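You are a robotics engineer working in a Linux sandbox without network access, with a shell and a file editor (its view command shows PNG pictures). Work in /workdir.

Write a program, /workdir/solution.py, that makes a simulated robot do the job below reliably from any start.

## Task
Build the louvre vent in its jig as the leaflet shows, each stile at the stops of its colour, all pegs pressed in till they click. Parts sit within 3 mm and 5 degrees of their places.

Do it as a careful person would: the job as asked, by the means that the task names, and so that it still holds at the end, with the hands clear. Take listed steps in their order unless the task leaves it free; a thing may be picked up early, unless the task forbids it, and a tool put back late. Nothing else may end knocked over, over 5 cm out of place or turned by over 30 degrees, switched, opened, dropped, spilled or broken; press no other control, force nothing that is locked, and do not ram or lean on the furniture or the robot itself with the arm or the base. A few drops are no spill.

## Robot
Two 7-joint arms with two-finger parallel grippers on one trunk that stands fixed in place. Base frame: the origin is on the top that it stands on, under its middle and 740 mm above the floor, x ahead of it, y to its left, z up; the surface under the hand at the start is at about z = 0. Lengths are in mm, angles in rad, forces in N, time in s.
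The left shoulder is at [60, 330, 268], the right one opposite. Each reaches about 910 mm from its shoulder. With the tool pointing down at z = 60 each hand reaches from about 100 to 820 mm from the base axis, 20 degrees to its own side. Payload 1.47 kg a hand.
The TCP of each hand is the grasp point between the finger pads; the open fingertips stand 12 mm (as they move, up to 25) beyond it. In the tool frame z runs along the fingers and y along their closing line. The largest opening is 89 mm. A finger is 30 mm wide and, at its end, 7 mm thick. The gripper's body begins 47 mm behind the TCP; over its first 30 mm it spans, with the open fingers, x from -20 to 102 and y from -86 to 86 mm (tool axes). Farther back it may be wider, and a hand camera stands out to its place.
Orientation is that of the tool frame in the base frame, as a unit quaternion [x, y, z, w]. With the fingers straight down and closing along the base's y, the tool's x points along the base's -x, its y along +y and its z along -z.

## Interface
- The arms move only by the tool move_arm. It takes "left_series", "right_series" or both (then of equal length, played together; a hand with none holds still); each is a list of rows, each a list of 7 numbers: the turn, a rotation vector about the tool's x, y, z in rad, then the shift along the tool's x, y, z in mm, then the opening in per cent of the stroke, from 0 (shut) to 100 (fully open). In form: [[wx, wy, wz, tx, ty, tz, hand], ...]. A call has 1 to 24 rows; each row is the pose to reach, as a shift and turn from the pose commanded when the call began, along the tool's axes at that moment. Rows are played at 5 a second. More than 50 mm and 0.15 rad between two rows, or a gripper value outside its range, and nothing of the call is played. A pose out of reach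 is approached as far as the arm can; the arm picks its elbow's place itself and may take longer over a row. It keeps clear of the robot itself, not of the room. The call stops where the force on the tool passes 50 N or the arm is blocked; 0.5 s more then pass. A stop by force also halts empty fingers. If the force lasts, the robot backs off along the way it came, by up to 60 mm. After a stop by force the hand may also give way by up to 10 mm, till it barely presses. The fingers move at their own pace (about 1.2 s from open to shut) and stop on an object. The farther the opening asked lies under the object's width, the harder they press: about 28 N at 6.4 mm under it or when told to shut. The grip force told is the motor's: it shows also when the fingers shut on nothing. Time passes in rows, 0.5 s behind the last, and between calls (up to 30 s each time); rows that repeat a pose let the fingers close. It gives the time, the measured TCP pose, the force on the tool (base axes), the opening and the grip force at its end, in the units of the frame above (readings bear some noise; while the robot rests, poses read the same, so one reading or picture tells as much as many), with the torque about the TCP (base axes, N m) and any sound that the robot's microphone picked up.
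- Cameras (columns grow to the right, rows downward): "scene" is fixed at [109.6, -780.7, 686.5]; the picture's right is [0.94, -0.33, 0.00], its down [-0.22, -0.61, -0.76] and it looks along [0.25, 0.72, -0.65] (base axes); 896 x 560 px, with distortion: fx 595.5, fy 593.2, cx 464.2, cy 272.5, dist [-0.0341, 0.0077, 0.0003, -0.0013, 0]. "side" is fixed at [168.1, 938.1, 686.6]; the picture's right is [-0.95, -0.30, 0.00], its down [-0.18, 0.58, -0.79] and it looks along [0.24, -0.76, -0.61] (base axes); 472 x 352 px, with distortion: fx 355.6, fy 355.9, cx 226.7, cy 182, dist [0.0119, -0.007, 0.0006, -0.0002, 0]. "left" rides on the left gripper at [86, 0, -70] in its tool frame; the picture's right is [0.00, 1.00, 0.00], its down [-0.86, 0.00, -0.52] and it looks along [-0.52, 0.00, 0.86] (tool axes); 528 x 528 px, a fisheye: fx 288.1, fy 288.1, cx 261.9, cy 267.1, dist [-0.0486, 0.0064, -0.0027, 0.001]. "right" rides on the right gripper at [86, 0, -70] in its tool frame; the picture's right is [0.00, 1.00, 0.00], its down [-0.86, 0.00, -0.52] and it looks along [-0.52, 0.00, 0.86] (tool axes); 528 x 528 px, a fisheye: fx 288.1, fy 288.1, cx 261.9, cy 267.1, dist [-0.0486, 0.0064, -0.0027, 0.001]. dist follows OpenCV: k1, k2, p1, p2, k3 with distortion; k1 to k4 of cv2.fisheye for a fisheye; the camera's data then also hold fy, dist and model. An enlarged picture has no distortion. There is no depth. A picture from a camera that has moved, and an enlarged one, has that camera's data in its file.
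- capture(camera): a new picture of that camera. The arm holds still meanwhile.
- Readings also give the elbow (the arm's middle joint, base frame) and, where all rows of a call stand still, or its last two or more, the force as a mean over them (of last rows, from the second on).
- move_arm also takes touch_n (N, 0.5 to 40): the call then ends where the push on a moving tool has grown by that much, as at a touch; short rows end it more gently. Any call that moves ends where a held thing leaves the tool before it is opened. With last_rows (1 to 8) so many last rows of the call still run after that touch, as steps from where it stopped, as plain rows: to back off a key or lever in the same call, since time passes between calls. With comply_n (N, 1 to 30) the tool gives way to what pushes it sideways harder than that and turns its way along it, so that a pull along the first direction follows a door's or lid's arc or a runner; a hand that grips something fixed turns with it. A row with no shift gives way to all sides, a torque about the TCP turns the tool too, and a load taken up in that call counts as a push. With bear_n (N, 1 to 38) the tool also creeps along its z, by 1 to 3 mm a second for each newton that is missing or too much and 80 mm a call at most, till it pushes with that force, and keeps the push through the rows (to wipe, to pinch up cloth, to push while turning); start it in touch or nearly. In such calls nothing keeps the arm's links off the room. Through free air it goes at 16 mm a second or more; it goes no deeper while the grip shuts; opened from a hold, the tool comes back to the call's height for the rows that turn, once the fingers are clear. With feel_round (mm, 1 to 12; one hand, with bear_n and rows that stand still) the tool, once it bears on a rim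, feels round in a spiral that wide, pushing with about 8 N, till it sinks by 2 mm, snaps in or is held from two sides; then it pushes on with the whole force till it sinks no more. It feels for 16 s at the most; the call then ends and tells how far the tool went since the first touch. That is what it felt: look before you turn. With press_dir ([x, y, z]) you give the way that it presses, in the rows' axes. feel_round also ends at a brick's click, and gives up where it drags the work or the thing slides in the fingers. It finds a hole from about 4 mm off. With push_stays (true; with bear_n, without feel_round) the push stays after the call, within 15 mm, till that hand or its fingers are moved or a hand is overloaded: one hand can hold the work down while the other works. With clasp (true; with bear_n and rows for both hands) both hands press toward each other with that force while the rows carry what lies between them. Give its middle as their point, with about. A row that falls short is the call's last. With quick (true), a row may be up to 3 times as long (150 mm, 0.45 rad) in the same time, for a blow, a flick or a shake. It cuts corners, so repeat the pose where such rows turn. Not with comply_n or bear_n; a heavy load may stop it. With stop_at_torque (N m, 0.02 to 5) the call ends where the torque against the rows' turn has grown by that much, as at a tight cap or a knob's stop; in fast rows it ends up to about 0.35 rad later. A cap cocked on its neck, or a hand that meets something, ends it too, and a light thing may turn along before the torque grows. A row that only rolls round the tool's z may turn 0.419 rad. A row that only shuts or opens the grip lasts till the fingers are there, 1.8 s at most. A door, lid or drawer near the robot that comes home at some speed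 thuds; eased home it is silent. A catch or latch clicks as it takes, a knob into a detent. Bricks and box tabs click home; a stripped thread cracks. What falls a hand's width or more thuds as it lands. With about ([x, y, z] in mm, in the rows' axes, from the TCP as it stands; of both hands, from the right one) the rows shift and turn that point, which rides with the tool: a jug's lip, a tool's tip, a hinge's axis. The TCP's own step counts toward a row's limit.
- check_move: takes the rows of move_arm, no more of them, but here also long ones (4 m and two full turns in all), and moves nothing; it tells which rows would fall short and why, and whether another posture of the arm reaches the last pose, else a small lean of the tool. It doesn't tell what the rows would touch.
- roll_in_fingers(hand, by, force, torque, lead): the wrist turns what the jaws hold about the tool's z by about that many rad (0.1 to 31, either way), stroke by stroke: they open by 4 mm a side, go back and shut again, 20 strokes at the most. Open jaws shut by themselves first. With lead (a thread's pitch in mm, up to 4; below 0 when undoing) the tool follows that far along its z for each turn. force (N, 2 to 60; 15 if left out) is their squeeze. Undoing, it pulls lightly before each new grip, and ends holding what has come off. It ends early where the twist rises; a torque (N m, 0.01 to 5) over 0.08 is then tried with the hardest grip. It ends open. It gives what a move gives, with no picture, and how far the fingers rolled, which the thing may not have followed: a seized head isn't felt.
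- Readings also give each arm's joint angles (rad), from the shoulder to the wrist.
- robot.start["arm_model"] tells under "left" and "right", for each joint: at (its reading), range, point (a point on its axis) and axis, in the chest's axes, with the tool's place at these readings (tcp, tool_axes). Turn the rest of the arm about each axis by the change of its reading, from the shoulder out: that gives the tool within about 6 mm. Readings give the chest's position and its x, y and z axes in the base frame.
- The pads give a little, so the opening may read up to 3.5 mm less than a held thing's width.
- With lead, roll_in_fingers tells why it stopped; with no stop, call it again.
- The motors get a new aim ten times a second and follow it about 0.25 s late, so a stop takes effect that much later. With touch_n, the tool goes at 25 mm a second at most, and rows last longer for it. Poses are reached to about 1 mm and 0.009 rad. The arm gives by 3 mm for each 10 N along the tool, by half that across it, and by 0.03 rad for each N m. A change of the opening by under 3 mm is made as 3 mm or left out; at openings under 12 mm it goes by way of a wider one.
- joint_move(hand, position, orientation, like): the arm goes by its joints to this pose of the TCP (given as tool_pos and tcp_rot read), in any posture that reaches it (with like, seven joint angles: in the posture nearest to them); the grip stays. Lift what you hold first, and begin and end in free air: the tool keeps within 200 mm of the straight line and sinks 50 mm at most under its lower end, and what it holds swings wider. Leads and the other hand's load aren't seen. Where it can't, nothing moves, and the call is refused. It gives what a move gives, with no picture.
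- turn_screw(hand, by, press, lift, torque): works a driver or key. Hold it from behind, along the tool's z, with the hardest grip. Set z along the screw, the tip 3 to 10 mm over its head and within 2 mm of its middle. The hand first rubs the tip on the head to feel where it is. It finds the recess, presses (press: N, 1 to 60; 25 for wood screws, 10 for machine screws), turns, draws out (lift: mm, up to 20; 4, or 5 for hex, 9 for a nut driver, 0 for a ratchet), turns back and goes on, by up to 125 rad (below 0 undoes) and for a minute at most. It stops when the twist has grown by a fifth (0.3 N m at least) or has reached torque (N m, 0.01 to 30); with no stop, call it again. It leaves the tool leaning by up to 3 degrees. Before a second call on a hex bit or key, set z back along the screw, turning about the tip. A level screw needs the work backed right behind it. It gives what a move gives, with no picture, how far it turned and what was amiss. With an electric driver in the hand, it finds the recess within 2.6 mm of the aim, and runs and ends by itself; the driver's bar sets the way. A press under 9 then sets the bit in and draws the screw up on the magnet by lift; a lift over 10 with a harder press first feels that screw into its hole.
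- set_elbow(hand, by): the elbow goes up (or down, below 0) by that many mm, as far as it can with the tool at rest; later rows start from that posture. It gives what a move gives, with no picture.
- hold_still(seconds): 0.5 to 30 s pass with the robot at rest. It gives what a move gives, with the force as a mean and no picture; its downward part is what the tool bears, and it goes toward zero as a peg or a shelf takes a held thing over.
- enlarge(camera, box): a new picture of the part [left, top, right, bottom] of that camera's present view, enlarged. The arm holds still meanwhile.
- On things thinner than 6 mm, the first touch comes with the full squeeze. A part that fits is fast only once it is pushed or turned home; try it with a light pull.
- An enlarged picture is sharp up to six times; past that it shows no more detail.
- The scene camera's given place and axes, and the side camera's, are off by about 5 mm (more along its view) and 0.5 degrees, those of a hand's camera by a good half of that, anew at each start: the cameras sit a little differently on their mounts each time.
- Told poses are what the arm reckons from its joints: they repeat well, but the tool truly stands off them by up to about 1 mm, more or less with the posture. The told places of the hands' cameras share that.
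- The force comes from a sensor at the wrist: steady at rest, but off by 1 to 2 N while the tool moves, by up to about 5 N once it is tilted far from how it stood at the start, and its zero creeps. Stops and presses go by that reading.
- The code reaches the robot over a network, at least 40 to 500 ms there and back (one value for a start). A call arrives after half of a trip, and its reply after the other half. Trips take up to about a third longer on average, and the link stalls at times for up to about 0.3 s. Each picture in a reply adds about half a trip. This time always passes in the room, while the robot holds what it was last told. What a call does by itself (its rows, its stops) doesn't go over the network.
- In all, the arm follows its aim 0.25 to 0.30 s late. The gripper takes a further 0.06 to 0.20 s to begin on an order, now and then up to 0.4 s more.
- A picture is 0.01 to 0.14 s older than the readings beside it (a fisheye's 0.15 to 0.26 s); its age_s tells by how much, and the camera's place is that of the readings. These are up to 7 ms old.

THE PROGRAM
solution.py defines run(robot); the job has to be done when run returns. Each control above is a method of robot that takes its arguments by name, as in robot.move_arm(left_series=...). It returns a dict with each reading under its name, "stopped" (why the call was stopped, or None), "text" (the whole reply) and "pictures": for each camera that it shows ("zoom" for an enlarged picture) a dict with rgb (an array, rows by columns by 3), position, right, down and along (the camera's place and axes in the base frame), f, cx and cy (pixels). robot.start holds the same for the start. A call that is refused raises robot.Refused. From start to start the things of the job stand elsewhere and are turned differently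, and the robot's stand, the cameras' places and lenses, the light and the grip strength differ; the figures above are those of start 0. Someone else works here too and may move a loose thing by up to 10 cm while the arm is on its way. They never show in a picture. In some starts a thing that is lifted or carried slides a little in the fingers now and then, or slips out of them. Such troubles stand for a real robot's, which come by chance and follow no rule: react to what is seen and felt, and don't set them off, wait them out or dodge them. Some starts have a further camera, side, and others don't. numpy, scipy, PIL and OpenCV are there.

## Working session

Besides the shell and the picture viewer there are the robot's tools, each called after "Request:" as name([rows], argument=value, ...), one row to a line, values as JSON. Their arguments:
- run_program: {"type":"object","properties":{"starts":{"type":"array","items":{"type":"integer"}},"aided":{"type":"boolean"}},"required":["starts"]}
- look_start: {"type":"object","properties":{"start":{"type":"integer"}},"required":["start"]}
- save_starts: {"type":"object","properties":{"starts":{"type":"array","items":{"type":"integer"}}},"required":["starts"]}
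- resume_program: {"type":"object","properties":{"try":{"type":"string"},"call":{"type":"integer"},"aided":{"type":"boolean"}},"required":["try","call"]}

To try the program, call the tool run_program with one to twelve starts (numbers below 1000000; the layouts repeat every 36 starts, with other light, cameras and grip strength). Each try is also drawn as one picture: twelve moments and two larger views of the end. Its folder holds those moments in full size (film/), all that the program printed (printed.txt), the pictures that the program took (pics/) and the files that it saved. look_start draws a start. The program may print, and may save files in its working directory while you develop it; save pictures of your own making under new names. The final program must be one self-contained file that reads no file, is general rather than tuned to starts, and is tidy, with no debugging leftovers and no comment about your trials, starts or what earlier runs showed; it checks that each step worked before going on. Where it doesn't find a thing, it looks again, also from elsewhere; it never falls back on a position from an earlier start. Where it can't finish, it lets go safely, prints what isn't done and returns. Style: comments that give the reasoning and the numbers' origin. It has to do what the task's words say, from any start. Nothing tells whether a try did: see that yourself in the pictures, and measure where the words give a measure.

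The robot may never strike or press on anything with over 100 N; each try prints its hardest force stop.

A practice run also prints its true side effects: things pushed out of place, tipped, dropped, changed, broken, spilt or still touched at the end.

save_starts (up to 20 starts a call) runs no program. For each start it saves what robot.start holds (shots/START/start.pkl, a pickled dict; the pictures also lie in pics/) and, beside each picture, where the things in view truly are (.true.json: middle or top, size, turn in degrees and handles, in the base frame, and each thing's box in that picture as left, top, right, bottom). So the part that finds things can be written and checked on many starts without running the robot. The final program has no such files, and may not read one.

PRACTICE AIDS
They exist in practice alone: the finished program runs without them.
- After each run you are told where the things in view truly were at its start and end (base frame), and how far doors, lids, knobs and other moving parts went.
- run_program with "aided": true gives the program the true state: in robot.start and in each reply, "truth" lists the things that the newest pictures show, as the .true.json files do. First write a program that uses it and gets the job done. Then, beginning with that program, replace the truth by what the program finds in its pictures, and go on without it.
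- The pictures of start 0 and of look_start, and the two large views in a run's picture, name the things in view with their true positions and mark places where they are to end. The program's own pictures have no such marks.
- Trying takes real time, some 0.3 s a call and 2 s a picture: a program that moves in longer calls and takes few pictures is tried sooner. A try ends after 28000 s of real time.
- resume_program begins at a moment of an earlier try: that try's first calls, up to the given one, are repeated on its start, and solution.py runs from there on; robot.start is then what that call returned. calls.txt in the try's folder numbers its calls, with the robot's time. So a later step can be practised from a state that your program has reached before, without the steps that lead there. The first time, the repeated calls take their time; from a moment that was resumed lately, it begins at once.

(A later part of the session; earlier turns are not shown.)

```bash
cd /workdir && cat src/f_bench.py | sed -n 1,300p
```

```text
# ---------------------------------------------------------------------------------------------
# The bench: what stands on it, and how a hand gets about without touching it
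# ---------------------------------------------------------------------------------------------

class Thing:
    def __init__(self, shape, place, fixed=False):
        self.shape, self.place = shape, place
        self.fixed = fixed      # part of the room, or already in its place in the vent
        self.clicked = False
        self.views = []         # of a thing that rests at an unknown height and tilt: where it was found

    @property
    def middle(self):
        return apply(self.place, self.shape.middle)

    @property
    def top(self):
        """The level of the face that is up; at its middle, if the thing is tilted."""
        return self.middle[2] + ((self.shape.body(1e4) - self.shape.middle) @ upward(self.place)).max()

    @property
    def standing(self):
        return self.place[2, 2] > 0.9

    @property
    def faces(self):
        """The faces by which a long part can be lifted, the most upward first. A slat that
        stands or slants may be in a slot or in its grooves, and only comes out by its edge."""
        if self.shape is SLAT and self.place[2, 2] > 0.6:
            return [EZ]
        faces = sorted((EY, -EY, EZ, -EZ), key=lambda face: -self.place[2, :3] @ face)
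        return [face for face in faces if self.place[2, :3] @ face > 0.45]

    def solids(self, grow=0.0):
        return self.shape.solids(self.place, grow)


# How a thing can rest: its pose but for x, y and yaw, the height of its top, and the share of its
# edges that a true find shows (look-alikes stay below it).
Rest = namedtuple("Rest", "pose top share")
RESTS = {
    RED_STILE: [Rest(np.eye(4), 40, 0.6)],
    BLUE_STILE: [Rest(np.eye(4), 40, 0.6)],
    RAIL: [Rest(np.eye(4), 40, 0.62)],
    SLAT: [Rest(shift(z=30), 52, 0.55)],
    BLOCK: [Rest(np.eye(4), BLOCK_TOP, 0.6)],
    BEAD: [Rest(np.eye(4), 12, 0.65)],
    CORNER_PEG: [Rest(shift(z=5) @ turn(EY, np.pi / 2) @ shift(z=-27), 5, 0.68)],
    BUTTON_PEG: [Rest(shift(7, 0, 7.85) @ turn(EY, np.radians(79)) @ shift(z=-26), 6, 0.52),    # on tip and head
                 Rest(shift(7, 0, 8) @ turn(EY, np.pi / 2) @ shift(z=-26), 8, 0.52)],           # on its head's side
}


def rolled(shape, half_height, quarters):
    return Rest(shift(z=half_height) @ turn(EX, quarters * np.pi / 2) @ shift(z=-shape.middle[2]), 2 * half_height, 0.58)


FALLEN = {shape: rests[:1] for shape, rests in RESTS.items()}       # how it can rest after a fall
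FALLEN[SLAT] = [rolled(SLAT, 4, 1), Rest(shift(z=18), 40, 0.58)]
FALLEN[RAIL] += [rolled(RAIL, 15, 1), rolled(RAIL, 20, 2)]
for stile in (RED_STILE, BLUE_STILE):
    FALLEN[stile] += [rolled(stile, 16, 1), rolled(stile, 16, -1), rolled(stile, 20, 2)]
for peg in (CORNER_PEG, BUTTON_PEG):        # one that slips out upright may land on its flat tip
    FALLEN[peg].append(Rest(np.eye(4), peg.length, 0.58))
LEVELS = (0, PLATE, 24, 38, FRAME_TOP, FRAME_TOP + 12)      # tops that a part may fall on
SURE = 0.8      # the mark of a fallen thing that is plainly seen; look-alikes stay well below it
KIT = {RED_STILE: 1, BLUE_STILE: 1, RAIL: 2, SLAT: 5, BLOCK: 1, BEAD: 2, CORNER_PEG: 4, BUTTON_PEG: 4}


def in_axes_of(place, turns, shifts):
    """A spread that is given about and along the bench's axes, in the axes of a thing."""
    mix = place[:3, :3].T ** 2
    return np.sqrt(np.r_[mix @ np.square(turns), mix @ np.square(shifts)])


class Bench:
    def __init__(self, robot):
        self.both = [Arm(robot, side) for side in ("right", "left")]
        self.arms = self.both           # those that can work at the jig
        self.back = np.inf              # the hands keep in front of this x
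        self.active = None
        self.things = []

    def all(self, shape, fixed=None):
        return [thing for thing in self.things if thing.shape is shape and fixed in (None, thing.fixed)]

    def solids(self, *but, seen=np.eye(4)):
        """The boxes of all things but some, for what they hide. seen is where the jig appears."""
        return [(seen @ middle, half) for thing in self.things if thing not in but and thing.shape is not POST
                for middle, half in thing.solids(-0.25)]

    # ----- Getting about

    def room(self, tool, gap, but=None, load=()):
        """How far the hand, and the boxes that it carries, stay from all other things."""
        boxes = [*hand_boxes(gap), *load]
        middles = np.array([(tool @ middle)[:3, 3] for middle, _ in boxes])
        spans = np.array([np.abs((tool @ middle)[:3, :3]) @ half for middle, half in boxes])
        heights = (middles - spans)[:, 2]
        # The fingers may come down to the bench itself, within its error and that of what they are to take.
        if heights[:4].min() < min(0, but.shape.lowest(but.place) if but else 0) - 1:
            return heights.min()
        room = min(60, heights[4:].min(), self.back - (middles + spans)[:, 0].max())
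        for thing in self.things:
            if thing is not but and np.linalg.norm(thing.place[:3, 3] - tool[:3, 3]) < thing.shape.radius + 330:
                centre = apply(inv(tool), thing.place[:3, 3])[None]
                near = [one for one in (load if thing.shape is POST else boxes)
                        if distances(centre, [one])[0] < thing.shape.radius + room]
                if near:
                    room = min(room, distances(apply(inv(tool) @ thing.place, thing.shape.skin), near).min())
                if near and room < 12:      # a finger's corner may point between the skin's points
                    room = min(room, distances(apply(tool, finger_corners(gap)), thing.solids()).min())
        return room

    def peg_routes(self, arm, goal, load):
        """A peg that slips out must neither fall between the slats nor roll far. So it is carried
        round the vent, not over it, and as low as things allow."""
        def tip(tool):
            return (tool @ inv(arm.grip))[:3, 3]

        parts, lines = np.linspace(0, 1, 20), []
        ring = [(x, y) for x in (-140, 140) for y in (-165, 165, tip(goal)[1])]
        for vias in itertools.chain(*(itertools.permutations(ring, count) for count in range(3))):
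            corners = np.array([tip(arm.aimed)[:2], *vias, tip(goal)[:2]])
            marks = np.r_[0, np.cumsum(np.linalg.norm(np.diff(corners, axis=0), axis=1))]
            line = np.array([np.interp(parts * marks[-1], marks, values) for values in corners.T]).T
            over_vent = ramp((np.abs(line) - (107, 132)).max(1), 25, -25).mean()
            lines.append((marks[-1] * (1 + 6 * over_vent), len(lines), line))
        turning = [arm.blend(arm.aimed, goal, part) for part in parts]
        for _, _, line in sorted(lines)[:3]:
            level = [pose((*spot, 0) - tip(tool)) @ tool for spot, tool in zip(line, turning)]
            heights = [next((z for z in range(25, 200, 15) if self.room(shift(z=z) @ tool, arm.gap, arm.load, load) >= 20),
                            np.inf) for tool in level]
            if max(heights) < np.inf:
                way = [shift(z=z) @ tool for z, tool in zip(ndimage.maximum_filter1d(heights, 3), level)]
                if max(map(arm.strain, way)) < np.inf:
                    yield way + [goal]

    def routes(self, arm, goal, gap):
        """Ways up, across and down: first the low ones that keep 25 mm from everything, then the freest."""
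        load = arm.load.shape.solids(inv(arm.grip)) if arm.load else ()
        start, tight = arm.aimed, []
        if apart(start, goal) < 12 and angle_apart(start, goal) < 0.1:
            yield [goal]
        if arm.load and isinstance(arm.load.shape, Peg):
            yield from self.peg_routes(arm, goal, load)
        for height, round_about in itertools.product((110, 140, 170, 230, 340), (False, True)):
            way = [shift(z=max(0, height - end[2, 3])) @ end for end in (start, goal)]
            if round_about:
                way.insert(1, arm.detour(*way))
            steps = arm.between(way, 35, 0.3)[:-1]
            room = min([self.room(tool, gap, arm.load, load) for tool in steps], default=60)
            cramped = any(arm.cramp(tool) > 0 for tool in steps)
            way = [tool for tool in way if apart(tool, start) > 1 and apart(tool, goal) > 1] + [goal]
            if room >= 25 and not cramped:
                yield way
            else:
                tight.append((min(room, 25) - 10 * cramped, -len(tight), way))
        tight.sort(reverse=True)
        yield from (way for room, _, way in tight if room >= min(8, tight[0][0]))

    def travel(self, arm, goal, opening=None):
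        self.use(arm)
        for _ in range(3):
            routes = self.routes(arm, goal, max(arm.gap, opening or 0))
            first = next(routes)
            way = next(filter(arm.can_follow, itertools.chain([first], routes)), first)
            arm.sweep(*way, goal, opening=opening)      # the last pose twice, to come to rest
            arm.raise_elbow()
            if apart(arm.tool, goal) < 2.5 and angle_apart(arm.tool, goal) < 0.03:
                return
        raise Trouble(f"the {arm.side} hand fell short of its aim")

    def park(self, arm):
        """Out to the arm's own side, 330 mm up: higher than the leaflets, clear of the other arm."""
        bearing = 1.0 if arm.side == "left" else -1.0
        goal = inv(arm.origin) @ flat(*arm.told_shoulder[:2], 330, bearing) @ shift(330) @ HALF_TURN @ DOWN
        for _ in range(3):
            if apart(arm.tool, goal) > 20:
                routes = self.routes(arm, goal, arm.gap)
                first = next(routes)
                arm.sweep(*next(filter(arm.can_follow, itertools.chain([first], routes)), first))
                arm.raise_elbow()

    def use(self, arm):
        """One arm works at a time."""
        if arm is not self.active:
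            for other in self.both:
                if other is not arm:
                    self.park(other)
            self.active = arm

    def view_pose(self, arm, point, distance, yaw, slant):
        """The camera looks at the point from that far, slant rad off the plumb line."""
        tool = turn(EZ, yaw) @ turn(EY, np.arctan2(-arm.camera[0, 2], arm.camera[2, 2]) - slant) @ DOWN
        return pose(point - distance * (tool @ arm.camera)[:3, 2] - (tool @ arm.camera)[:3, 3]) @ tool

    def look_over(self, point, height):
        """Bring a camera over a point, or as near to that as a hand gets. Returns its arm, or None."""
        options = []
        for arm, yaw, back in itertools.product(self.arms, np.arange(12) * np.pi / 6, (0, 70, 140, 210)):
            spot = point[:2] + back * unit(arm.shoulder[:2] + (380, 0) - point[:2])
            # The hand hides what lies far toward the fingers, so the point is kept 12 degrees
            # from the camera's plumb line.
            tool = flat(*spot, height + CAMERA_AT[2], yaw) @ shift(CAMERA_AT[0] - 0.2 * height) @ DOWN
            cost = arm.strain(tool) + back / 25 + 2.5 * (arm is not self.active) + angle_apart(arm.tool, tool) / 4
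            options.append((cost, len(options), arm, tool))
        for cost, _, arm, tool in sorted(options):
            if cost < np.inf and self.room(tool, FULL_GAP) > 25:
                self.use(arm)
                if arm.reaches([tool]):
                    with contextlib.suppress(Trouble):      # a view from short of it will do
                        self.travel(arm, tool, FULL_GAP)
                    return arm
        return None

    # ----- The jig, and each camera's calibration on it

    def jig_views(self):
        """The pictures from the start, then new ones from high up, near and far from each shoulder."""
        for arm in self.arms:
            yield arm.first_view
        for arm, (x, y) in itertools.product(self.arms, ((340, -200), (340, 100), (480, -100))):
            side = 1 if arm.side == "left" else -1
            self.travel(arm, flat(*(arm.shoulder[:2] + (x, y * side)), 380, np.pi) @ DOWN, FULL_GAP)
            yield arm.look()

    def find_jig(self):
        """From here on, all poses are in the jig's frame."""
        for view in self.jig_views():
            plan = Plan(view, view.eye + 100 * view.frame[:3, 2], 420, PLATE, 2.0)
            for guess in itertools.islice(plan.search(JIG, np.eye(4), 0.04), 2):
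                guess = max(guess, guess @ HALF_TURN, key=lambda place: plan.looks_like(JIG, place, np.mean))
                place, share = fit([view], JIG, guess, [0.005, 0.005, 0.04, 5, 5, 4], 5)
                if share > 0.55 and plan.looks_like(JIG, place, np.mean) > 0.3:
                    origin = flat(*place[:2, 3], 0, yaw_of(place))
                    for arm in self.arms:
                        arm.origin = origin
                    feet = [(0, 0)] + [arm.told_shoulder[:2] for arm in self.arms]
                    self.things = [Thing(JIG, np.eye(4), True)]
                    self.things += [Thing(POST, inv(origin) @ shift(*foot), True) for foot in feet]
                    return
        raise Trouble("the jig was not found")

    def find_leaflet(self):
        """It is the one tall thing near the work. Until it is found, the hands stay above it."""
        for spot in ((60, 0), (100, -150), (100, 150)):
            arm = self.look_over(np.array(spot, float), 420)
            if arm is None:
                continue
            view = arm.look()
            plan = Plan(view, (150, spot[1]), 400, 0, 3.0)
            for guess in itertools.islice(plan.search(LEAFLET, np.eye(4), 0.03), 3):
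                place, share = fit([view], LEAFLET, guess, [0.002, 0.03, 0.04, 20, 20, 1], 18)
                if share > 0.78:
                    self.things.append(Thing(LEAFLET, place, True))
                    self.back = place[0, 3] + LEAFLET_FOOT      # a wall stands somewhere behind it
                    return
        raise Trouble("the leaflet was not found")

    def calibrate(self, arm):
        """The camera's true place on the hand, and the jig's in this arm's reckoning.

        The jig is measured from several sides and slants. Only the right camera place makes all
        these measurements agree. False if the arm does not get to enough of these views.
        """
        outward = np.arctan2(*-arm.shoulder[1::-1]) + np.pi
        cameras, jigs = [], []
        for twist, slant in ((1.7, 0.15), (1.7, 0.85), (0, 0.55), (0, 0.1), (-1.7, 0.15), (-1.7, 0.85)):
            tools = [self.view_pose(arm, PLATE * EZ + np.r_[out * unit(-arm.shoulder[:2]), 0], 270, outward + twist, slant)
                     for out in (0, 50, -50, 100)]
            tool = min(tools, key=arm.strain)
            if arm.strain(tool) == np.inf or self.room(tool, FULL_GAP) < 25:
                continue
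            self.use(arm)
            if not arm.reaches([tool]):
                continue
            self.travel(arm, tool, FULL_GAP)
            view, others = arm.look(), self.solids(*self.all(JIG))
            place, _ = fit([view], JIG, np.eye(4), [0.02] * 3 + [8] * 3, 10, others)
            place, share = fit([view], JIG, place, [0.02] * 3 + [8] * 3, 2, others)
            if share > 0.45:
                cameras.append(view.told)
                jigs.append(inv(view.frame) @ place)
        if len(jigs) < 4:
            return False

        def misses(twelve):
            mount, origin = from_six(twelve[:6]), arm.origin @ from_six(twelve[6:])
            errors = [to_six(inv(origin) @ camera @ mount @ jig) / ([0.002] * 3 + [0.4] * 3)
                      for camera, jig in zip(cameras, jigs)]
            return np.concatenate([*errors, twelve[:6] / ([0.006] * 3 + [4] * 3)])

        twelve = np.zeros(12)
        for loss in ("soft_l1", "cauchy"):      # the second all but ignores a view that was misread
            twelve = optimize.least_squares(misses, twelve, x_scale=([0.01] * 3 + [1] * 3) * 2, loss=loss, f_scale=2).x
        arm.mount, arm.origin = from_six(twelve[:6]), arm.origin @ from_six(twelve[6:])
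        note("calib", arm.side, len(jigs), twelve[:3] * 1000, twelve[3:6], twelve[6:9] * 1000, twelve[9:], np.abs(misses(np.r_[twelve[:6], np.zeros(6)]))[:-6].reshape(-1, 6).max(1))
        return True
```

Request:
run_program(starts=[36,37,38,39,40,41,42,43,44,45,48,49], aided=true)

```text
start 36: the program ran to its end; ended at 1343 s after 862 calls; force stops 1, the hardest at 50 N; side effects: none; picture: runs/033_start36/film.png
truly, at the start (base frame, mm): red-marked stile middle [383.0, -179.0, 20.0], turned -3.0 degrees; lapped rail middle [411.0, -323.0, 20.0], turned 90.0 degrees; cover bead middle [335.0, 402.0, 6.0], turned -4.0 degrees; blue-marked stile middle [339.0, -241.0, 20.0], turned 4.0 degrees; lapped rail middle [366.0, -413.0, 20.0], turned 77.0 degrees; cover bead middle [335.0, 534.0, 6.0], turned -151.0 degrees; louvre slat middle [242.0, 328.0, 30.0], turned 93.0 degrees; louvre slat middle [251.0, 300.0, 30.0], turned 93.0 degrees; louvre slat middle [261.0, 271.0, 30.0], turned 93.0 degrees; louvre slat middle [270.0, 242.0, 30.0], turned 93.0 degrees; louvre slat middle [279.0, 214.0, 30.0], turned 93.0 degrees; corner peg middle [472.0, 331.0, 35.0], turned -90.0 degrees; button peg middle [597.0, 386.0, 6.0], turned -50.0 degrees; corner peg middle [472.0, 297.0, 35.0], turned -90.0 degrees; button peg middle [421.0, 280.0, 6.0], turned 124.0 degrees; corner peg middle [472.0, 263.0, 35.0], turned -90.0 degrees
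truly, at the end (base frame, mm): red-marked stile middle [274.0, 15.0, 32.0], turned -90.0 degrees; lapped rail middle [365.0, -102.0, 32.0], turned 90.0 degrees; cover bead middle [274.0, 14.0, 58.0], turned -90.0 degrees; blue-marked stile middle [456.0, 15.0, 32.0], turned -90.0 degrees; lapped rail middle [365.0, 132.0, 32.0], turned 90.0 degrees; cover bead middle [456.0, 15.0, 58.0], turned 90.0 degrees; louvre slat middle [364.0, -57.0, 33.0], turned 90.0 degrees; louvre slat middle [364.0, -21.0, 33.0], turned 90.0 degrees; louvre slat middle [365.0, 15.0, 33.0], turned 90.0 degrees; louvre slat middle [365.0, 51.0, 33.0], turned 90.0 degrees; louvre slat middle [364.0, 87.0, 33.0], turned 90.0 degrees; corner peg middle [274.0, 132.0, 43.0], turned -148.0 degrees; button peg middle [456.0, -39.0, 57.0], turned 71.0 degrees; corner peg middle [456.0, 132.0, 43.0], turned -119.0 degrees; button peg middle [274.0, -39.0, 57.0], turned -12.0 degrees; corner peg middle [456.0, -102.0, 43.0], turned -149.0 degrees
[416] rail: the rail slipped out of the fingers
[453] rail: the rail did not come between the fingers
[862] end 30 button peg 1691s cpu 145s

start 37: the program ran to its end; ended at 2525 s after 1918 calls; force stops 0; side effects: none; picture: runs/033_start37/film.png
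truly, at the start (base frame, mm): red-marked stile middle [319.0, -197.0, 20.0], turned -4.0 degrees; lapped rail middle [286.0, -345.0, 20.0], turned 94.0 degrees; cover bead middle [503.0, 403.0, 6.0], turned -2.0 degrees; blue-marked stile middle [347.0, -257.0, 20.0], turned -1.0 degrees; lapped rail middle [408.0, -412.0, 20.0], turned -93.0 degrees; cover bead middle [271.0, 523.0, 6.0], turned -49.0 degrees; louvre slat middle [320.0, 340.0, 30.0], turned 76.0 degrees; louvre slat middle [320.0, 310.0, 30.0], turned 76.0 degrees; louvre slat middle [320.0, 280.0, 30.0], turned 76.0 degrees; louvre slat middle [320.0, 250.0, 30.0], turned 76.0 degrees; louvre slat middle [320.0, 220.0, 30.0], turned 76.0 degrees; corner peg middle [472.0, 331.0, 35.0], turned -90.0 degrees; button peg middle [661.0, 226.0, 6.0], turned -37.0 degrees; corner peg middle [472.0, 297.0, 35.0], turned -90.0 degrees; button peg middle [562.0, 325.0, 6.0], turned -41.0 degrees; corner peg middle [472.0, 263.0, 35.0], turned -90.0 degrees
truly, at the end (base frame, mm): red-marked stile middle [274.0, 15.0, 32.0], turned -90.0 degrees; lapped rail middle [365.0, -102.0, 32.0], turned 90.0 degrees; cover bead middle [274.0, 15.0, 58.0], turned -90.0 degrees; blue-marked stile middle [456.0, 15.0, 32.0], turned -90.0 degrees; lapped rail middle [364.0, 132.0, 32.0], turned -90.0 degrees; cover bead middle [457.0, 15.0, 58.0], turned 90.0 degrees; louvre slat middle [364.0, -57.0, 33.0], turned 90.0 degrees; louvre slat middle [366.0, -21.0, 33.0], turned 90.0 degrees; louvre slat middle [365.0, 15.0, 33.0], turned 90.0 degrees; louvre slat middle [364.0, 51.0, 33.0], turned 90.0 degrees; louvre slat middle [365.0, 87.0, 33.0], turned 90.0 degrees; corner peg middle [273.0, 132.0, 43.0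], turned -150.0 degrees; button peg middle [244.0, 416.0, 6.0], turned 49.0 degrees; corner peg middle [455.0, 132.0, 43.0], turned -120.0 degrees; button peg middle [455.0, 390.0, 6.0], turned 98.0 degrees; corner peg middle [456.0, -102.0, 43.0], turned -169.0 degrees
[139] blue stile: the blue stile did not come between the fingers
[875] button peg: the button peg had to be drawn into the open
[989] button peg: the button peg had to be drawn into the open
[1103] button peg: the button peg had to be drawn into the open
[1219] button peg: the button peg had to be drawn into the open
[1335] button peg: the button peg had to be drawn into the open
[1449] button peg: the button peg had to be drawn into the open
[1570] button peg: the button peg had to be drawn into the open
[1688] button peg: the button peg had to be drawn into the open
[1800] button peg: the button peg had to be drawn into the open
[1913] button peg: the button peg had to be drawn into the open
[1913] Traceback (most recent call last):
  File "solution.py", line 2457, in run
    (job.attempt(name, step) if hasattr(job, 'attempt') else step())
     ~~~~~~~~~~~^^^^^^^^^^^^
  File "solution.py", line 2283, in attempt
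    raise Stuck("it failed ten times")
<run_path>.Stuck: it failed ten times

[1918] end 25 button peg 2872s cpu 358s

start 38: the program ran to its end; ended at 4302 s after 1506 calls; force stops 6, the hardest at 71 N; side effects: none; picture: runs/033_start38/film.png
truly, at the start (base frame, mm): red-marked stile middle [330.0, -199.0, 20.0], turned 1.0 degrees; lapped rail middle [438.0, -358.0, 20.0], turned -88.0 degrees; cover bead middle [373.0, 414.0, 6.0], turned 4.0 degrees; blue-marked stile middle [308.0, -280.0, 20.0], turned -1.0 degrees; lapped rail middle [334.0, -436.0, 20.0], turned -90.0 degrees; cover bead middle [180.0, 499.0, 6.0], turned -113.0 degrees; louvre slat middle [255.0, 330.0, 30.0], turned 88.0 degrees; louvre slat middle [262.0, 301.0, 30.0], turned 88.0 degrees; louvre slat middle [269.0, 271.0, 30.0], turned 88.0 degrees; louvre slat middle [275.0, 242.0, 30.0], turned 88.0 degrees; louvre slat middle [282.0, 213.0, 30.0], turned 88.0 degrees; corner peg middle [472.0, 331.0, 35.0], turned -90.0 degrees; button peg middle [384.0, 290.0, 6.0], turned -149.0 degrees; corner peg middle [472.0, 297.0, 35.0], turned -90.0 degrees; button peg middle [575.0, 204.0, 6.0], turned -28.0 degrees; corner peg middle [472.0, 263.0, 35.0], turned -90.0 degrees
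truly, at the end (base frame, mm): red-marked stile middle [272.0, 15.0, 34.0], turned -90.0 degrees; lapped rail middle [438.0, -358.0, 20.0], turned -88.0 degrees; cover bead middle [373.0, 414.0, 6.0], turned 4.0 degrees; blue-marked stile middle [457.0, 14.0, 32.0], turned -90.0 degrees; lapped rail middle [334.0, -436.0, 20.0], turned -90.0 degrees; cover bead middle [180.0, 499.0, 6.0], turned -113.0 degrees; louvre slat middle [360.0, 20.0, 55.0], turned 81.0 degrees; louvre slat middle [371.0, 20.0, 37.0], turned 64.0 degrees; louvre slat middle [366.0, -22.0, 35.0], turned 92.0 degrees; louvre slat middle [364.0, 68.0, 35.0], turned -102.0 degrees; louvre slat middle [367.0, 99.0, 43.0], turned 88.0 degrees; corner peg middle [472.0, 331.0, 35.0], turned -90.0 degrees; button peg middle [384.0, 290.0, 7.0], turned -148.0 degrees; corner peg middle [472.0, 297.0, 35.0], turned -90.0 degrees; button peg middle [575.0, 204.0, 6.0], turned -28.0 degrees; corner peg middle [472.0, 263.0, 35.0], turned -90.0 degrees
[183] slat 1: the slat slipped out of the fingers
[262] slat 2: the slat is not in the fingers as it was
[371] slat 3: the slat is not fully in its grooves
[406] slat 3: the slat slipped out of the fingers
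[428] slat 3: the slat slipped out of the fingers
[517] slat 3: the slat is not in its grooves
[671] slat 4: the slat is not where it was seen
[719] slat 4: the slat did not come between the fingers
[753] slat 4: the slat is not where it was seen
[788] slat 4: the slat is not where it was seen
[826] slat 4: the slat had to be drawn into the open
[866] slat 4: the slat is not where it was seen
[917] slat 4: the slat is not where it was seen
[983] slat 4: the slat is not fully in its grooves
[1042] slat 4: the slat is not fully in its grooves
[1203] slat 5: the slat did not come between the fingers
[1240] slat 5: the slat was not gripped
[1285] slat 5: the slat was not gripped
[1321] slat 5: the slat is not where it was seen
[1356] slat 5: the slat did not come between the fingers
[1394] slat 5: the slat is not where it was seen
[1427] slat 5: the slat is not where it was seen
[1459] slat 5: the slat is not where it was seen
[1497] slat 5: the right hand was stopped on its way: stopped in row 3 (right hand): the force on the tool passed its limit at 55 N (the readings are from after the stop); the commanded pose is now the measured one
[1502] slat 5: the right hand was stopped on its way: stopped in row 3 (right hand): the force on the tool passed its limit at 51 N (the readings are from after the stop); the commanded pose is now the measured one
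[1502] Traceback (most recent call last):
  File "solution.py", line 2457, in run
    (job.attempt(name, step) if hasattr(job, 'attempt') else step())
     ~~~~~~~~~~~^^^^^^^^^^^^
  File "solution.py", line 2283, in attempt
    raise Stuck("it failed ten times")
<run_path>.Stuck: it failed ten times

[1506] end 10 slat 5 6110s cpu 3142s

start 39: the program ran to its end; ended at 1116 s after 823 calls; force stops 0; side effects: none; picture: runs/033_start39/film.png
truly, at the start (base frame, mm): red-marked stile middle [291.0, -184.0, 20.0], turned 5.0 degrees; lapped rail middle [350.0, -323.0, 20.0], turned -99.0 degrees; cover bead middle [338.0, 400.0, 6.0], turned -179.0 degrees; blue-marked stile middle [288.0, -258.0, 20.0], turned 0.0 degrees; lapped rail middle [396.0, -431.0, 20.0], turned 110.0 degrees; cover bead middle [266.0, 521.0, 6.0], turned -139.0 degrees; louvre slat middle [272.0, 333.0, 30.0], turned 69.0 degrees; louvre slat middle [268.0, 303.0, 30.0], turned 69.0 degrees; louvre slat middle [265.0, 273.0, 30.0], turned 69.0 degrees; louvre slat middle [261.0, 243.0, 30.0], turned 69.0 degrees; louvre slat middle [257.0, 213.0, 30.0], turned 69.0 degrees; corner peg middle [422.0, 331.0, 35.0], turned -90.0 degrees; button peg middle [596.0, 294.0, 6.0], turned 56.0 degrees; corner peg middle [422.0, 297.0, 35.0], turned -90.0 degrees; button peg middle [543.0, 301.0, 6.0], turned -48.0 degrees; corner peg middle [422.0, 263.0, 35.0], turned -90.0 degrees
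truly, at the end (base frame, mm): red-marked stile middle [224.0, 16.0, 32.0], turned -90.0 degrees; lapped rail middle [315.0, -102.0, 32.0], turned -90.0 degrees; cover bead middle [224.0, 15.0, 58.0], turned 90.0 degrees; blue-marked stile middle [406.0, 15.0, 32.0], turned -90.0 degrees; lapped rail middle [314.0, 133.0, 32.0], turned 90.0 degrees; cover bead middle [406.0, 15.0, 58.0], turned 90.0 degrees; louvre slat middle [314.0, -57.0, 33.0], turned 90.0 degrees; louvre slat middle [314.0, -21.0, 33.0], turned 90.0 degrees; louvre slat middle [315.0, 15.0, 33.0], turned -90.0 degrees; louvre slat middle [316.0, 51.0, 33.0], turned 90.0 degrees; louvre slat middle [315.0, 87.0, 33.0], turned 90.0 degrees; corner peg middle [406.0, 133.0, 43.0], turned -119.0 degrees; button peg middle [406.0, -38.0, 57.0], turned -162.0 degrees; corner peg middle [223.0, 133.0, 43.0], turned -148.0 degrees; button peg middle [406.0, 69.0, 57.0], turned -110.0 degrees; corner peg middle [224.0, -102.0, 43.0], turned -148.0 degrees
[244] slat 3: the slat is not in the fingers as it was
[427] rail: the rail did not come between the fingers
[823] end 30 button peg 1585s cpu 153s

start 40: the program ran to its end; ended at 1163 s after 823 calls; force stops 0; side effects: none; picture: runs/033_start40/film.png
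truly, at the start (base frame, mm): red-marked stile middle [336.0, -202.0, 20.0], turned 0.0 degrees; lapped rail middle [313.0, -346.0, 20.0], turned -84.0 degrees; cover bead middle [348.0, 389.0, 6.0], turned -5.0 degrees; blue-marked stile middle [422.0, -267.0, 20.0], turned -7.0 degrees; lapped rail middle [413.0, -445.0, 20.0], turned 93.0 degrees; cover bead middle [368.0, 480.0, 6.0], turned 18.0 degrees; louvre slat middle [329.0, 323.0, 30.0], turned 75.0 degrees; louvre slat middle [328.0, 293.0, 30.0], turned 75.0 degrees; louvre slat middle [328.0, 263.0, 30.0], turned 75.0 degrees; louvre slat middle [328.0, 233.0, 30.0], turned 75.0 degrees; louvre slat middle [327.0, 203.0, 30.0], turned 75.0 degrees; corner peg middle [472.0, 331.0, 35.0], turned -90.0 degrees; button peg middle [565.0, 368.0, 6.0], turned 15.0 degrees; corner peg middle [472.0, 297.0, 35.0], turned -90.0 degrees; button peg middle [537.0, 296.0, 8.0], turned 170.0 degrees; corner peg middle [472.0, 263.0, 35.0], turned -90.0 degrees
truly, at the end (base frame, mm): red-marked stile middle [274.0, 15.0, 32.0], turned -90.0 degrees; lapped rail middle [365.0, -102.0, 32.0], turned -90.0 degrees; cover bead middle [247.0, 22.0, 57.0], turned -120.0 degrees; blue-marked stile middle [456.0, 15.0, 32.0], turned -90.0 degrees; lapped rail middle [364.0, 132.0, 32.0], turned 90.0 degrees; cover bead middle [457.0, 16.0, 58.0], turned -90.0 degrees; louvre slat middle [366.0, -57.0, 33.0], turned 90.0 degrees; louvre slat middle [365.0, -21.0, 33.0], turned 90.0 degrees; louvre slat middle [366.0, 15.0, 33.0], turned 90.0 degrees; louvre slat middle [366.0, 51.0, 33.0], turned 90.0 degrees; louvre slat middle [365.0, 87.0, 33.0], turned 90.0 degrees; corner peg middle [455.0, 132.0, 43.0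], turned -122.0 degrees; button peg middle [530.0, 195.0, 7.0], turned 155.0 degrees; corner peg middle [274.0, 132.0, 43.0], turned -148.0 degrees; button peg middle [537.0, 296.0, 8.0], turned 170.0 degrees; corner peg middle [456.0, -102.0, 43.0], turned -85.0 degrees
[345] slat 4: the slat is not fully in its grooves
[797] button peg: the left hand fell short of its aim
[804] Traceback (most recent call last):
  File "solution.py", line 2457, in run
    (job.attempt(name, step) if hasattr(job, 'attempt') else step())
     ~~~~~~~~~~~^^^^^^^^^^^^
  File "solution.py", line 2269, in attempt
    self.unload()
    ~~~~~~~~~~~^^
  File "solution.py", line 1973, in unload
    raise Stuck(f"there is no room to lay the {thing.shape.name} down")
<run_path>.Stuck: there is no room to lay the button peg down

[823] end 25 button peg 1456s cpu 124s

start 41: the program ran to its end; ended at 1037 s after 763 calls; force stops 0; side effects: none; picture: runs/033_start41/film.png
truly, at the start (base frame, mm): red-marked stile middle [413.0, -178.0, 20.0], turned 4.0 degrees; lapped rail middle [343.0, -316.0, 20.0], turned -91.0 degrees; cover bead middle [401.0, 426.0, 6.0], turned 2.0 degrees; blue-marked stile middle [408.0, -262.0, 20.0], turned -1.0 degrees; lapped rail middle [275.0, -418.0, 20.0], turned 74.0 degrees; cover bead middle [437.0, 506.0, 6.0], turned -169.0 degrees; louvre slat middle [253.0, 329.0, 30.0], turned 75.0 degrees; louvre slat middle [253.0, 299.0, 30.0], turned 75.0 degrees; louvre slat middle [253.0, 269.0, 30.0], turned 75.0 degrees; louvre slat middle [253.0, 239.0, 30.0], turned 75.0 degrees; louvre slat middle [253.0, 209.0, 30.0], turned 75.0 degrees; corner peg middle [417.0, 304.0, 35.0], turned -88.0 degrees; button peg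 middle [585.0, 323.0, 6.0], turned 61.0 degrees; corner peg middle [418.0, 270.0, 35.0], turned -88.0 degrees; button peg middle [639.0, 297.0, 6.0], turned -19.0 degrees; corner peg middle [420.0, 236.0, 35.0], turned -88.0 degrees
truly, at the end (base frame, mm): red-marked stile middle [274.0, 15.0, 32.0], turned -90.0 degrees; lapped rail middle [365.0, -102.0, 32.0], turned -90.0 degrees; cover bead middle [274.0, 15.0, 58.0], turned -90.0 degrees; blue-marked stile middle [456.0, 15.0, 32.0], turned -90.0 degrees; lapped rail middle [365.0, 132.0, 32.0], turned -90.0 degrees; cover bead middle [456.0, 15.0, 58.0], turned 90.0 degrees; louvre slat middle [364.0, -57.0, 33.0], turned 90.0 degrees; louvre slat middle [366.0, -21.0, 33.0], turned 90.0 degrees; louvre slat middle [364.0, 15.0, 33.0], turned 90.0 degrees; louvre slat middle [365.0, 51.0, 33.0], turned 90.0 degrees; louvre slat middle [365.0, 87.0, 33.0], turned 90.0 degrees; corner peg middle [274.0, -102.0, 43.0], turned -148.0 degrees; button peg middle [456.0, -39.0, 57.0], turned -153.0 degrees; corner peg middle [456.0, -102.0, 43.0], turned -152.0 degrees; button peg middle [456.0, 69.0, 57.0], turned -109.0 degrees; corner peg middle [456.0, 132.0, 43.0], turned -119.0 degrees
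[763] end 30 button peg 1313s cpu 78s

start 42: the program ran to its end; ended at 2183 s after 1527 calls; force stops 0; side effects: none; picture: runs/033_start42/film.png
truly, at the start (base frame, mm): red-marked stile middle [345.0, -180.0, 20.0], turned -6.0 degrees; lapped rail middle [355.0, -321.0, 20.0], turned -90.0 degrees; cover bead middle [298.0, 410.0, 6.0], turned 0.0 degrees; blue-marked stile middle [310.0, -267.0, 20.0], turned 3.0 degrees; lapped rail middle [344.0, -392.0, 20.0], turned -79.0 degrees; cover bead middle [545.0, 433.0, 6.0], turned 170.0 degrees; louvre slat middle [236.0, 333.0, 30.0], turned 100.0 degrees; louvre slat middle [248.0, 306.0, 30.0], turned 100.0 degrees; louvre slat middle [261.0, 279.0, 30.0], turned 100.0 degrees; louvre slat middle [273.0, 251.0, 30.0], turned 100.0 degrees; louvre slat middle [285.0, 224.0, 30.0], turned 100.0 degrees; corner peg middle [472.0, 331.0, 35.0], turned -90.0 degrees; button peg middle [386.0, 269.0, 6.0], turned -139.0 degrees; corner peg middle [472.0, 297.0, 35.0], turned -90.0 degrees; button peg middle [614.0, 236.0, 6.0], turned -26.0 degrees; corner peg middle [472.0, 263.0, 35.0], turned -90.0 degrees
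truly, at the end (base frame, mm): red-marked stile middle [274.0, 16.0, 32.0], turned -90.0 degrees; lapped rail middle [365.0, -102.0, 32.0], turned -90.0 degrees; cover bead middle [274.0, 16.0, 58.0], turned -90.0 degrees; blue-marked stile middle [456.0, 15.0, 32.0], turned -90.0 degrees; lapped rail middle [365.0, 132.0, 32.0], turned -90.0 degrees; cover bead middle [456.0, 14.0, 58.0], turned 90.0 degrees; louvre slat middle [365.0, -57.0, 33.0], turned 90.0 degrees; louvre slat middle [364.0, -21.0, 33.0], turned 90.0 degrees; louvre slat middle [364.0, 15.0, 33.0], turned 90.0 degrees; louvre slat middle [364.0, 51.0, 33.0], turned 90.0 degrees; louvre slat middle [364.0, 87.0, 33.0], turned 90.0 degrees; corner peg middle [456.0, 132.0, 43.0], turned -120.0 degrees; button peg middle [274.0, -38.0, 57.0], turned -11.0 degrees; corner peg middle [274.0, 132.0, 43.0], turned -148.0 degrees; button peg middle [456.0, -39.0, 57.0], turned -139.0 degrees; corner peg middle [456.0, -102.0, 43.0], turned -150.0 degrees
[395] slat 5: the slat is not fully in its grooves
[843] button peg: the button peg is not in its hole
[1001] button peg: the button peg is not where it was seen
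[1268] button peg: the button peg is not where it was seen
[1414] button peg: the button peg is not where it was seen
[1519] button peg: no hand can bring the button peg to its place
[1519] button peg: no hand can bring the button peg to its place
[1525] button peg: no hand can bring the button peg to its place
[1525] button peg: no hand can bring the button peg to its place
[1527] button peg: no hand can bring the button peg to its place
[1527] button peg: no hand can bring the button peg to its place
[1527] Traceback (most recent call last):
  File "solution.py", line 2457, in run
    (job.attempt(name, step) if hasattr(job, 'attempt') else step())
     ~~~~~~~~~~~^^^^^^^^^^^^
  File "solution.py", line 2283, in attempt
    raise Stuck("it failed ten times")
<run_path>.Stuck: it failed ten times

[1527] end 30 button peg 2953s cpu 712s

start 43: the program ran to its end; ended at 1294 s after 831 calls; force stops 0; side effects: none; picture: runs/033_start43/film.png
truly, at the start (base frame, mm): red-marked stile middle [321.0, -176.0, 20.0], turned -4.0 degrees; lapped rail middle [363.0, -305.0, 20.0], turned -85.0 degrees; cover bead middle [443.0, 410.0, 6.0], turned 0.0 degrees; blue-marked stile middle [393.0, -236.0, 20.0], turned -1.0 degrees; lapped rail middle [284.0, -416.0, 20.0], turned 69.0 degrees; cover bead middle [206.0, 409.0, 6.0], turned 174.0 degrees; louvre slat middle [251.0, 330.0, 30.0], turned 79.0 degrees; louvre slat middle [253.0, 300.0, 30.0], turned 79.0 degrees; louvre slat middle [254.0, 270.0, 30.0], turned 79.0 degrees; louvre slat middle [256.0, 240.0, 30.0], turned 79.0 degrees; louvre slat middle [257.0, 210.0, 30.0], turned 79.0 degrees; corner peg middle [435.0, 338.0, 35.0], turned -85.0 degrees; button peg middle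 [577.0, 350.0, 6.0], turned 130.0 degrees; corner peg middle [438.0, 304.0, 35.0], turned -85.0 degrees; button peg middle [572.0, 295.0, 6.0], turned 152.0 degrees; corner peg middle [441.0, 270.0, 35.0], turned -85.0 degrees
truly, at the end (base frame, mm): red-marked stile middle [274.0, 15.0, 32.0], turned -90.0 degrees; lapped rail middle [365.0, -102.0, 32.0], turned -90.0 degrees; cover bead middle [456.0, 15.0, 58.0], turned -90.0 degrees; blue-marked stile middle [456.0, 15.0, 32.0], turned -90.0 degrees; lapped rail middle [365.0, 132.0, 32.0], turned 90.0 degrees; cover bead middle [274.0, 14.0, 58.0], turned 90.0 degrees; louvre slat middle [365.0, -57.0, 33.0], turned 90.0 degrees; louvre slat middle [365.0, -21.0, 33.0], turned 90.0 degrees; louvre slat middle [365.0, 15.0, 33.0], turned 90.0 degrees; louvre slat middle [366.0, 51.0, 33.0], turned 90.0 degrees; louvre slat middle [365.0, 87.0, 33.0], turned 90.0 degrees; corner peg middle [274.0, 132.0, 43.0], turned -149.0 degrees; button peg middle [274.0, 68.0, 57.0], turned -73.0 degrees; corner peg middle [456.0, 132.0, 43.0], turned -121.0 degrees; button peg middle [274.0, -39.0, 57.0], turned -12.0 degrees; corner peg middle [456.0, -102.0, 43.0], turned -151.0 degrees
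[431] rail: the rail did not come between the fingers
[831] end 30 button peg 1583s cpu 114s

start 44: the program ran to its end; ended at 1265 s after 849 calls; force stops 0; side effects: none; picture: runs/033_start44/film.png
truly, at the start (base frame, mm): red-marked stile middle [419.0, -178.0, 20.0], turned -1.0 degrees; lapped rail middle [329.0, -324.0, 20.0], turned -93.0 degrees; cover bead middle [345.0, 405.0, 6.0], turned 0.0 degrees; blue-marked stile middle [436.0, -265.0, 20.0], turned 2.0 degrees; lapped rail middle [265.0, -408.0, 20.0], turned -85.0 degrees; cover bead middle [271.0, 481.0, 6.0], turned 166.0 degrees; louvre slat middle [252.0, 340.0, 30.0], turned 84.0 degrees; louvre slat middle [256.0, 310.0, 30.0], turned 84.0 degrees; louvre slat middle [261.0, 281.0, 30.0], turned 84.0 degrees; louvre slat middle [265.0, 251.0, 30.0], turned 84.0 degrees; louvre slat middle [269.0, 221.0, 30.0], turned 84.0 degrees; corner peg middle [457.0, 348.0, 35.0], turned -91.0 degrees; button peg middle [554.0, 333.0, 6.0], turned -1.0 degrees; corner peg middle [456.0, 314.0, 35.0], turned -91.0 degrees; button peg middle [637.0, 267.0, 6.0], turned 106.0 degrees; corner peg middle [456.0, 280.0, 35.0], turned -91.0 degrees
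truly, at the end (base frame, mm): red-marked stile middle [274.0, 15.0, 32.0], turned -90.0 degrees; lapped rail middle [365.0, -102.0, 32.0], turned -90.0 degrees; cover bead middle [274.0, 15.0, 58.0], turned -90.0 degrees; blue-marked stile middle [456.0, 15.0, 32.0], turned -90.0 degrees; lapped rail middle [365.0, 132.0, 32.0], turned 90.0 degrees; cover bead middle [456.0, 14.0, 58.0], turned 90.0 degrees; louvre slat middle [365.0, -57.0, 33.0], turned 90.0 degrees; louvre slat middle [364.0, -21.0, 33.0], turned 90.0 degrees; louvre slat middle [366.0, 15.0, 33.0], turned 90.0 degrees; louvre slat middle [364.0, 51.0, 33.0], turned -90.0 degrees; louvre slat middle [365.0, 87.0, 33.0], turned 90.0 degrees; corner peg middle [273.0, 132.0, 43.0], turned 83.0 degrees; button peg middle [456.0, 69.0, 57.0], turned 50.0 degrees; corner peg middle [456.0, 132.0, 43.0], turned -120.0 degrees; button peg middle [456.0, -39.0, 57.0], turned -160.0 degrees; corner peg middle [273.0, -102.0, 43.0], turned -149.0 degrees
[221] slat 2: the slat is not in the fingers as it was
[849] end 30 button peg 1554s cpu 126s

start 45: the program ran to its end; ended at 575 s after 286 calls; force stops 0; side effects: none; picture: runs/033_start45/film.png
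truly, at the start (base frame, mm): red-marked stile middle [361.0, -179.0, 20.0], turned 0.0 degrees; lapped rail middle [318.0, -307.0, 20.0], turned -97.0 degrees; cover bead middle [361.0, 396.0, 6.0], turned 2.0 degrees; blue-marked stile middle [341.0, -238.0, 20.0], turned -4.0 degrees; lapped rail middle [428.0, -425.0, 20.0], turned -127.0 degrees; cover bead middle [245.0, 468.0, 6.0], turned -10.0 degrees; louvre slat middle [353.0, 327.0, 30.0], turned 73.0 degrees; louvre slat middle [351.0, 297.0, 30.0], turned 73.0 degrees; louvre slat middle [350.0, 267.0, 30.0], turned 73.0 degrees; louvre slat middle [348.0, 237.0, 30.0], turned 73.0 degrees; louvre slat middle [347.0, 207.0, 30.0], turned 73.0 degrees; corner peg middle [472.0, 336.0, 35.0], turned -89.0 degrees; button peg middle [542.0, 389.0, 6.0], turned 31.0 degrees; corner peg middle [472.0, 302.0, 35.0], turned -89.0 degrees; button peg middle [697.0, 229.0, 6.0], turned 59.0 degrees; corner peg middle [473.0, 268.0, 35.0], turned -89.0 degrees
truly, at the end (base frame, mm): red-marked stile middle [393.0, -185.0, 16.0], turned 9.0 degrees; lapped rail middle [318.0, -307.0, 20.0], turned -97.0 degrees; cover bead middle [361.0, 396.0, 6.0], turned 2.0 degrees; blue-marked stile middle [340.0, -240.0, 20.0], turned -3.0 degrees; lapped rail middle [428.0, -425.0, 20.0], turned -127.0 degrees; cover bead middle [245.0, 468.0, 6.0], turned -10.0 degrees; louvre slat middle [353.0, 327.0, 30.0], turned 73.0 degrees; louvre slat middle [351.0, 297.0, 30.0], turned 73.0 degrees; louvre slat middle [350.0, 267.0, 30.0], turned 73.0 degrees; louvre slat middle [348.0, 237.0, 30.0], turned 73.0 degrees; louvre slat middle [347.0, 207.0, 30.0], turned 73.0 degrees; corner peg middle [472.0, 336.0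, 35.0], turned -89.0 degrees; button peg middle [542.0, 389.0, 6.0], turned 31.0 degrees; corner peg middle [472.0, 302.0, 35.0], turned -89.0 degrees; button peg middle [697.0, 229.0, 6.0], turned 59.0 degrees; corner peg middle [473.0, 268.0, 35.0], turned -89.0 degrees
[123] red stile: the red stile slipped out of the fingers
[137] red stile: the red stile is not where it was seen
[156] red stile: the red stile slipped out of the fingers
[184] red stile: the red stile had to be drawn into the open
[201] red stile: the red stile had to be drawn into the open
[217] red stile: the red stile had to be drawn into the open
[233] red stile: the red stile had to be drawn into the open
[249] red stile: the red stile had to be drawn into the open
[265] red stile: the red stile had to be drawn into the open
[281] red stile: the red stile had to be drawn into the open
[281] Traceback (most recent call last):
  File "solution.py", line 2457, in run
    (job.attempt(name, step) if hasattr(job, 'attempt') else step())
     ~~~~~~~~~~~^^^^^^^^^^^^
  File "solution.py", line 2283, in attempt
    raise Stuck("it failed ten times")
<run_path>.Stuck: it failed ten times

[286] end 4 red stile 1223s cpu 496s

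start 48: the program ran to its end; ended at 1650 s after 1009 calls; force stops 2, the hardest at 50 N; side effects: none; picture: runs/033_start48/film.png
truly, at the start (base frame, mm): red-marked stile middle [332.0, -187.0, 20.0], turned -8.0 degrees; lapped rail middle [327.0, -318.0, 20.0], turned 94.0 degrees; cover bead middle [314.0, 531.0, 6.0], turned -163.0 degrees; blue-marked stile middle [375.0, -256.0, 20.0], turned 0.0 degrees; lapped rail middle [287.0, -403.0, 20.0], turned -99.0 degrees; cover bead middle [267.0, 399.0, 6.0], turned 177.0 degrees; louvre slat middle [349.0, 331.0, 30.0], turned 71.0 degrees; louvre slat middle [347.0, 301.0, 30.0], turned 71.0 degrees; louvre slat middle [344.0, 272.0, 30.0], turned 71.0 degrees; louvre slat middle [342.0, 242.0, 30.0], turned 71.0 degrees; louvre slat middle [340.0, 212.0, 30.0], turned 71.0 degrees; corner peg middle [483.0, 339.0, 35.0], turned -90.0 degrees; button peg middle [574.0, 394.0, 6.0], turned 35.0 degrees; corner peg middle [483.0, 305.0, 35.0], turned -90.0 degrees; button peg middle [629.0, 204.0, 6.0], turned -53.0 degrees; corner peg middle [482.0, 271.0, 35.0], turned -90.0 degrees
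truly, at the end (base frame, mm): red-marked stile middle [274.0, 15.0, 32.0], turned -90.0 degrees; lapped rail middle [365.0, -102.0, 32.0], turned 90.0 degrees; cover bead middle [456.0, 16.0, 58.0], turned 90.0 degrees; blue-marked stile middle [456.0, 15.0, 32.0], turned -90.0 degrees; lapped rail middle [364.0, 132.0, 32.0], turned 90.0 degrees; cover bead middle [274.0, 15.0, 58.0], turned 90.0 degrees; louvre slat middle [365.0, -57.0, 33.0], turned 90.0 degrees; louvre slat middle [365.0, -21.0, 33.0], turned 90.0 degrees; louvre slat middle [365.0, 15.0, 33.0], turned 90.0 degrees; louvre slat middle [365.0, 51.0, 33.0], turned -90.0 degrees; louvre slat middle [364.0, 87.0, 33.0], turned 90.0 degrees; corner peg middle [456.0, 132.0, 43.0], turned -120.0 degrees; button peg middle [456.0, -39.0, 57.0], turned -178.0 degrees; corner peg middle [273.0, 132.0, 43.0], turned -147.0 degrees; button peg middle [455.0, 69.0, 57.0], turned 100.0 degrees; corner peg middle [456.0, -102.0, 43.0], turned -149.0 degrees
[154] blue stile: the blue stile slipped out of the fingers
[180] blue stile: the blue stile slipped out of the fingers
[208] blue stile: the blue stile had to be turned over
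[235] blue stile: the blue stile had to be turned over
[325] slat 2: the slat is not in the fingers as it was
[352] slat 2: the slat slipped out of the fingers
[372] slat 2: the slat slipped out of the fingers
[612] rail: the rail slipped out of the fingers
[895] button peg: the button peg slipped out of the fingers
[1009] end 30 button peg 2317s cpu 468s

start 49: the program ran to its end; ended at 1340 s after 848 calls; force stops 0; side effects: none; picture: runs/033_start49/film.png
truly, at the start (base frame, mm): red-marked stile middle [289.0, -180.0, 20.0], turned -3.0 degrees; lapped rail middle [404.0, -323.0, 20.0], turned -96.0 degrees; cover bead middle [301.0, 404.0, 6.0], turned 0.0 degrees; blue-marked stile middle [358.0, -245.0, 20.0], turned -4.0 degrees; lapped rail middle [258.0, -428.0, 20.0], turned 75.0 degrees; cover bead middle [385.0, 520.0, 6.0], turned 37.0 degrees; louvre slat middle [346.0, 328.0, 30.0], turned 77.0 degrees; louvre slat middle [346.0, 298.0, 30.0], turned 77.0 degrees; louvre slat middle [347.0, 268.0, 30.0], turned 77.0 degrees; louvre slat middle [347.0, 238.0, 30.0], turned 77.0 degrees; louvre slat middle [348.0, 208.0, 30.0], turned 77.0 degrees; corner peg middle [472.0, 331.0, 35.0], turned -90.0 degrees; button peg middle [496.0, 394.0, 6.0], turned -46.0 degrees; corner peg middle [472.0, 297.0, 35.0], turned -90.0 degrees; button peg middle [615.0, 244.0, 6.0], turned -38.0 degrees; corner peg middle [472.0, 263.0, 35.0], turned -90.0 degrees
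truly, at the end (base frame, mm): red-marked stile middle [274.0, 16.0, 32.0], turned -90.0 degrees; lapped rail middle [365.0, -102.0, 32.0], turned -90.0 degrees; cover bead middle [274.0, 16.0, 58.0], turned -90.0 degrees; blue-marked stile middle [456.0, 15.0, 32.0], turned -90.0 degrees; lapped rail middle [365.0, 132.0, 32.0], turned -90.0 degrees; cover bead middle [456.0, 15.0, 58.0], turned -90.0 degrees; louvre slat middle [365.0, -57.0, 33.0], turned 90.0 degrees; louvre slat middle [366.0, -21.0, 33.0], turned 90.0 degrees; louvre slat middle [365.0, 15.0, 33.0], turned 90.0 degrees; louvre slat middle [366.0, 51.0, 33.0], turned 90.0 degrees; louvre slat middle [364.0, 87.0, 33.0], turned 90.0 degrees; corner peg middle [456.0, 132.0, 43.0], turned -121.0 degrees; button peg middle [456.0, -39.0, 57.0], turned -151.0 degrees; corner peg middle [274.0, 133.0, 43.0], turned -150.0 degrees; button peg middle [456.0, 69.0, 57.0], turned -108.0 degrees; corner peg middle [274.0, -101.0, 43.0], turned -151.0 degrees
[848] end 30 button peg 1581s cpu 89s
```

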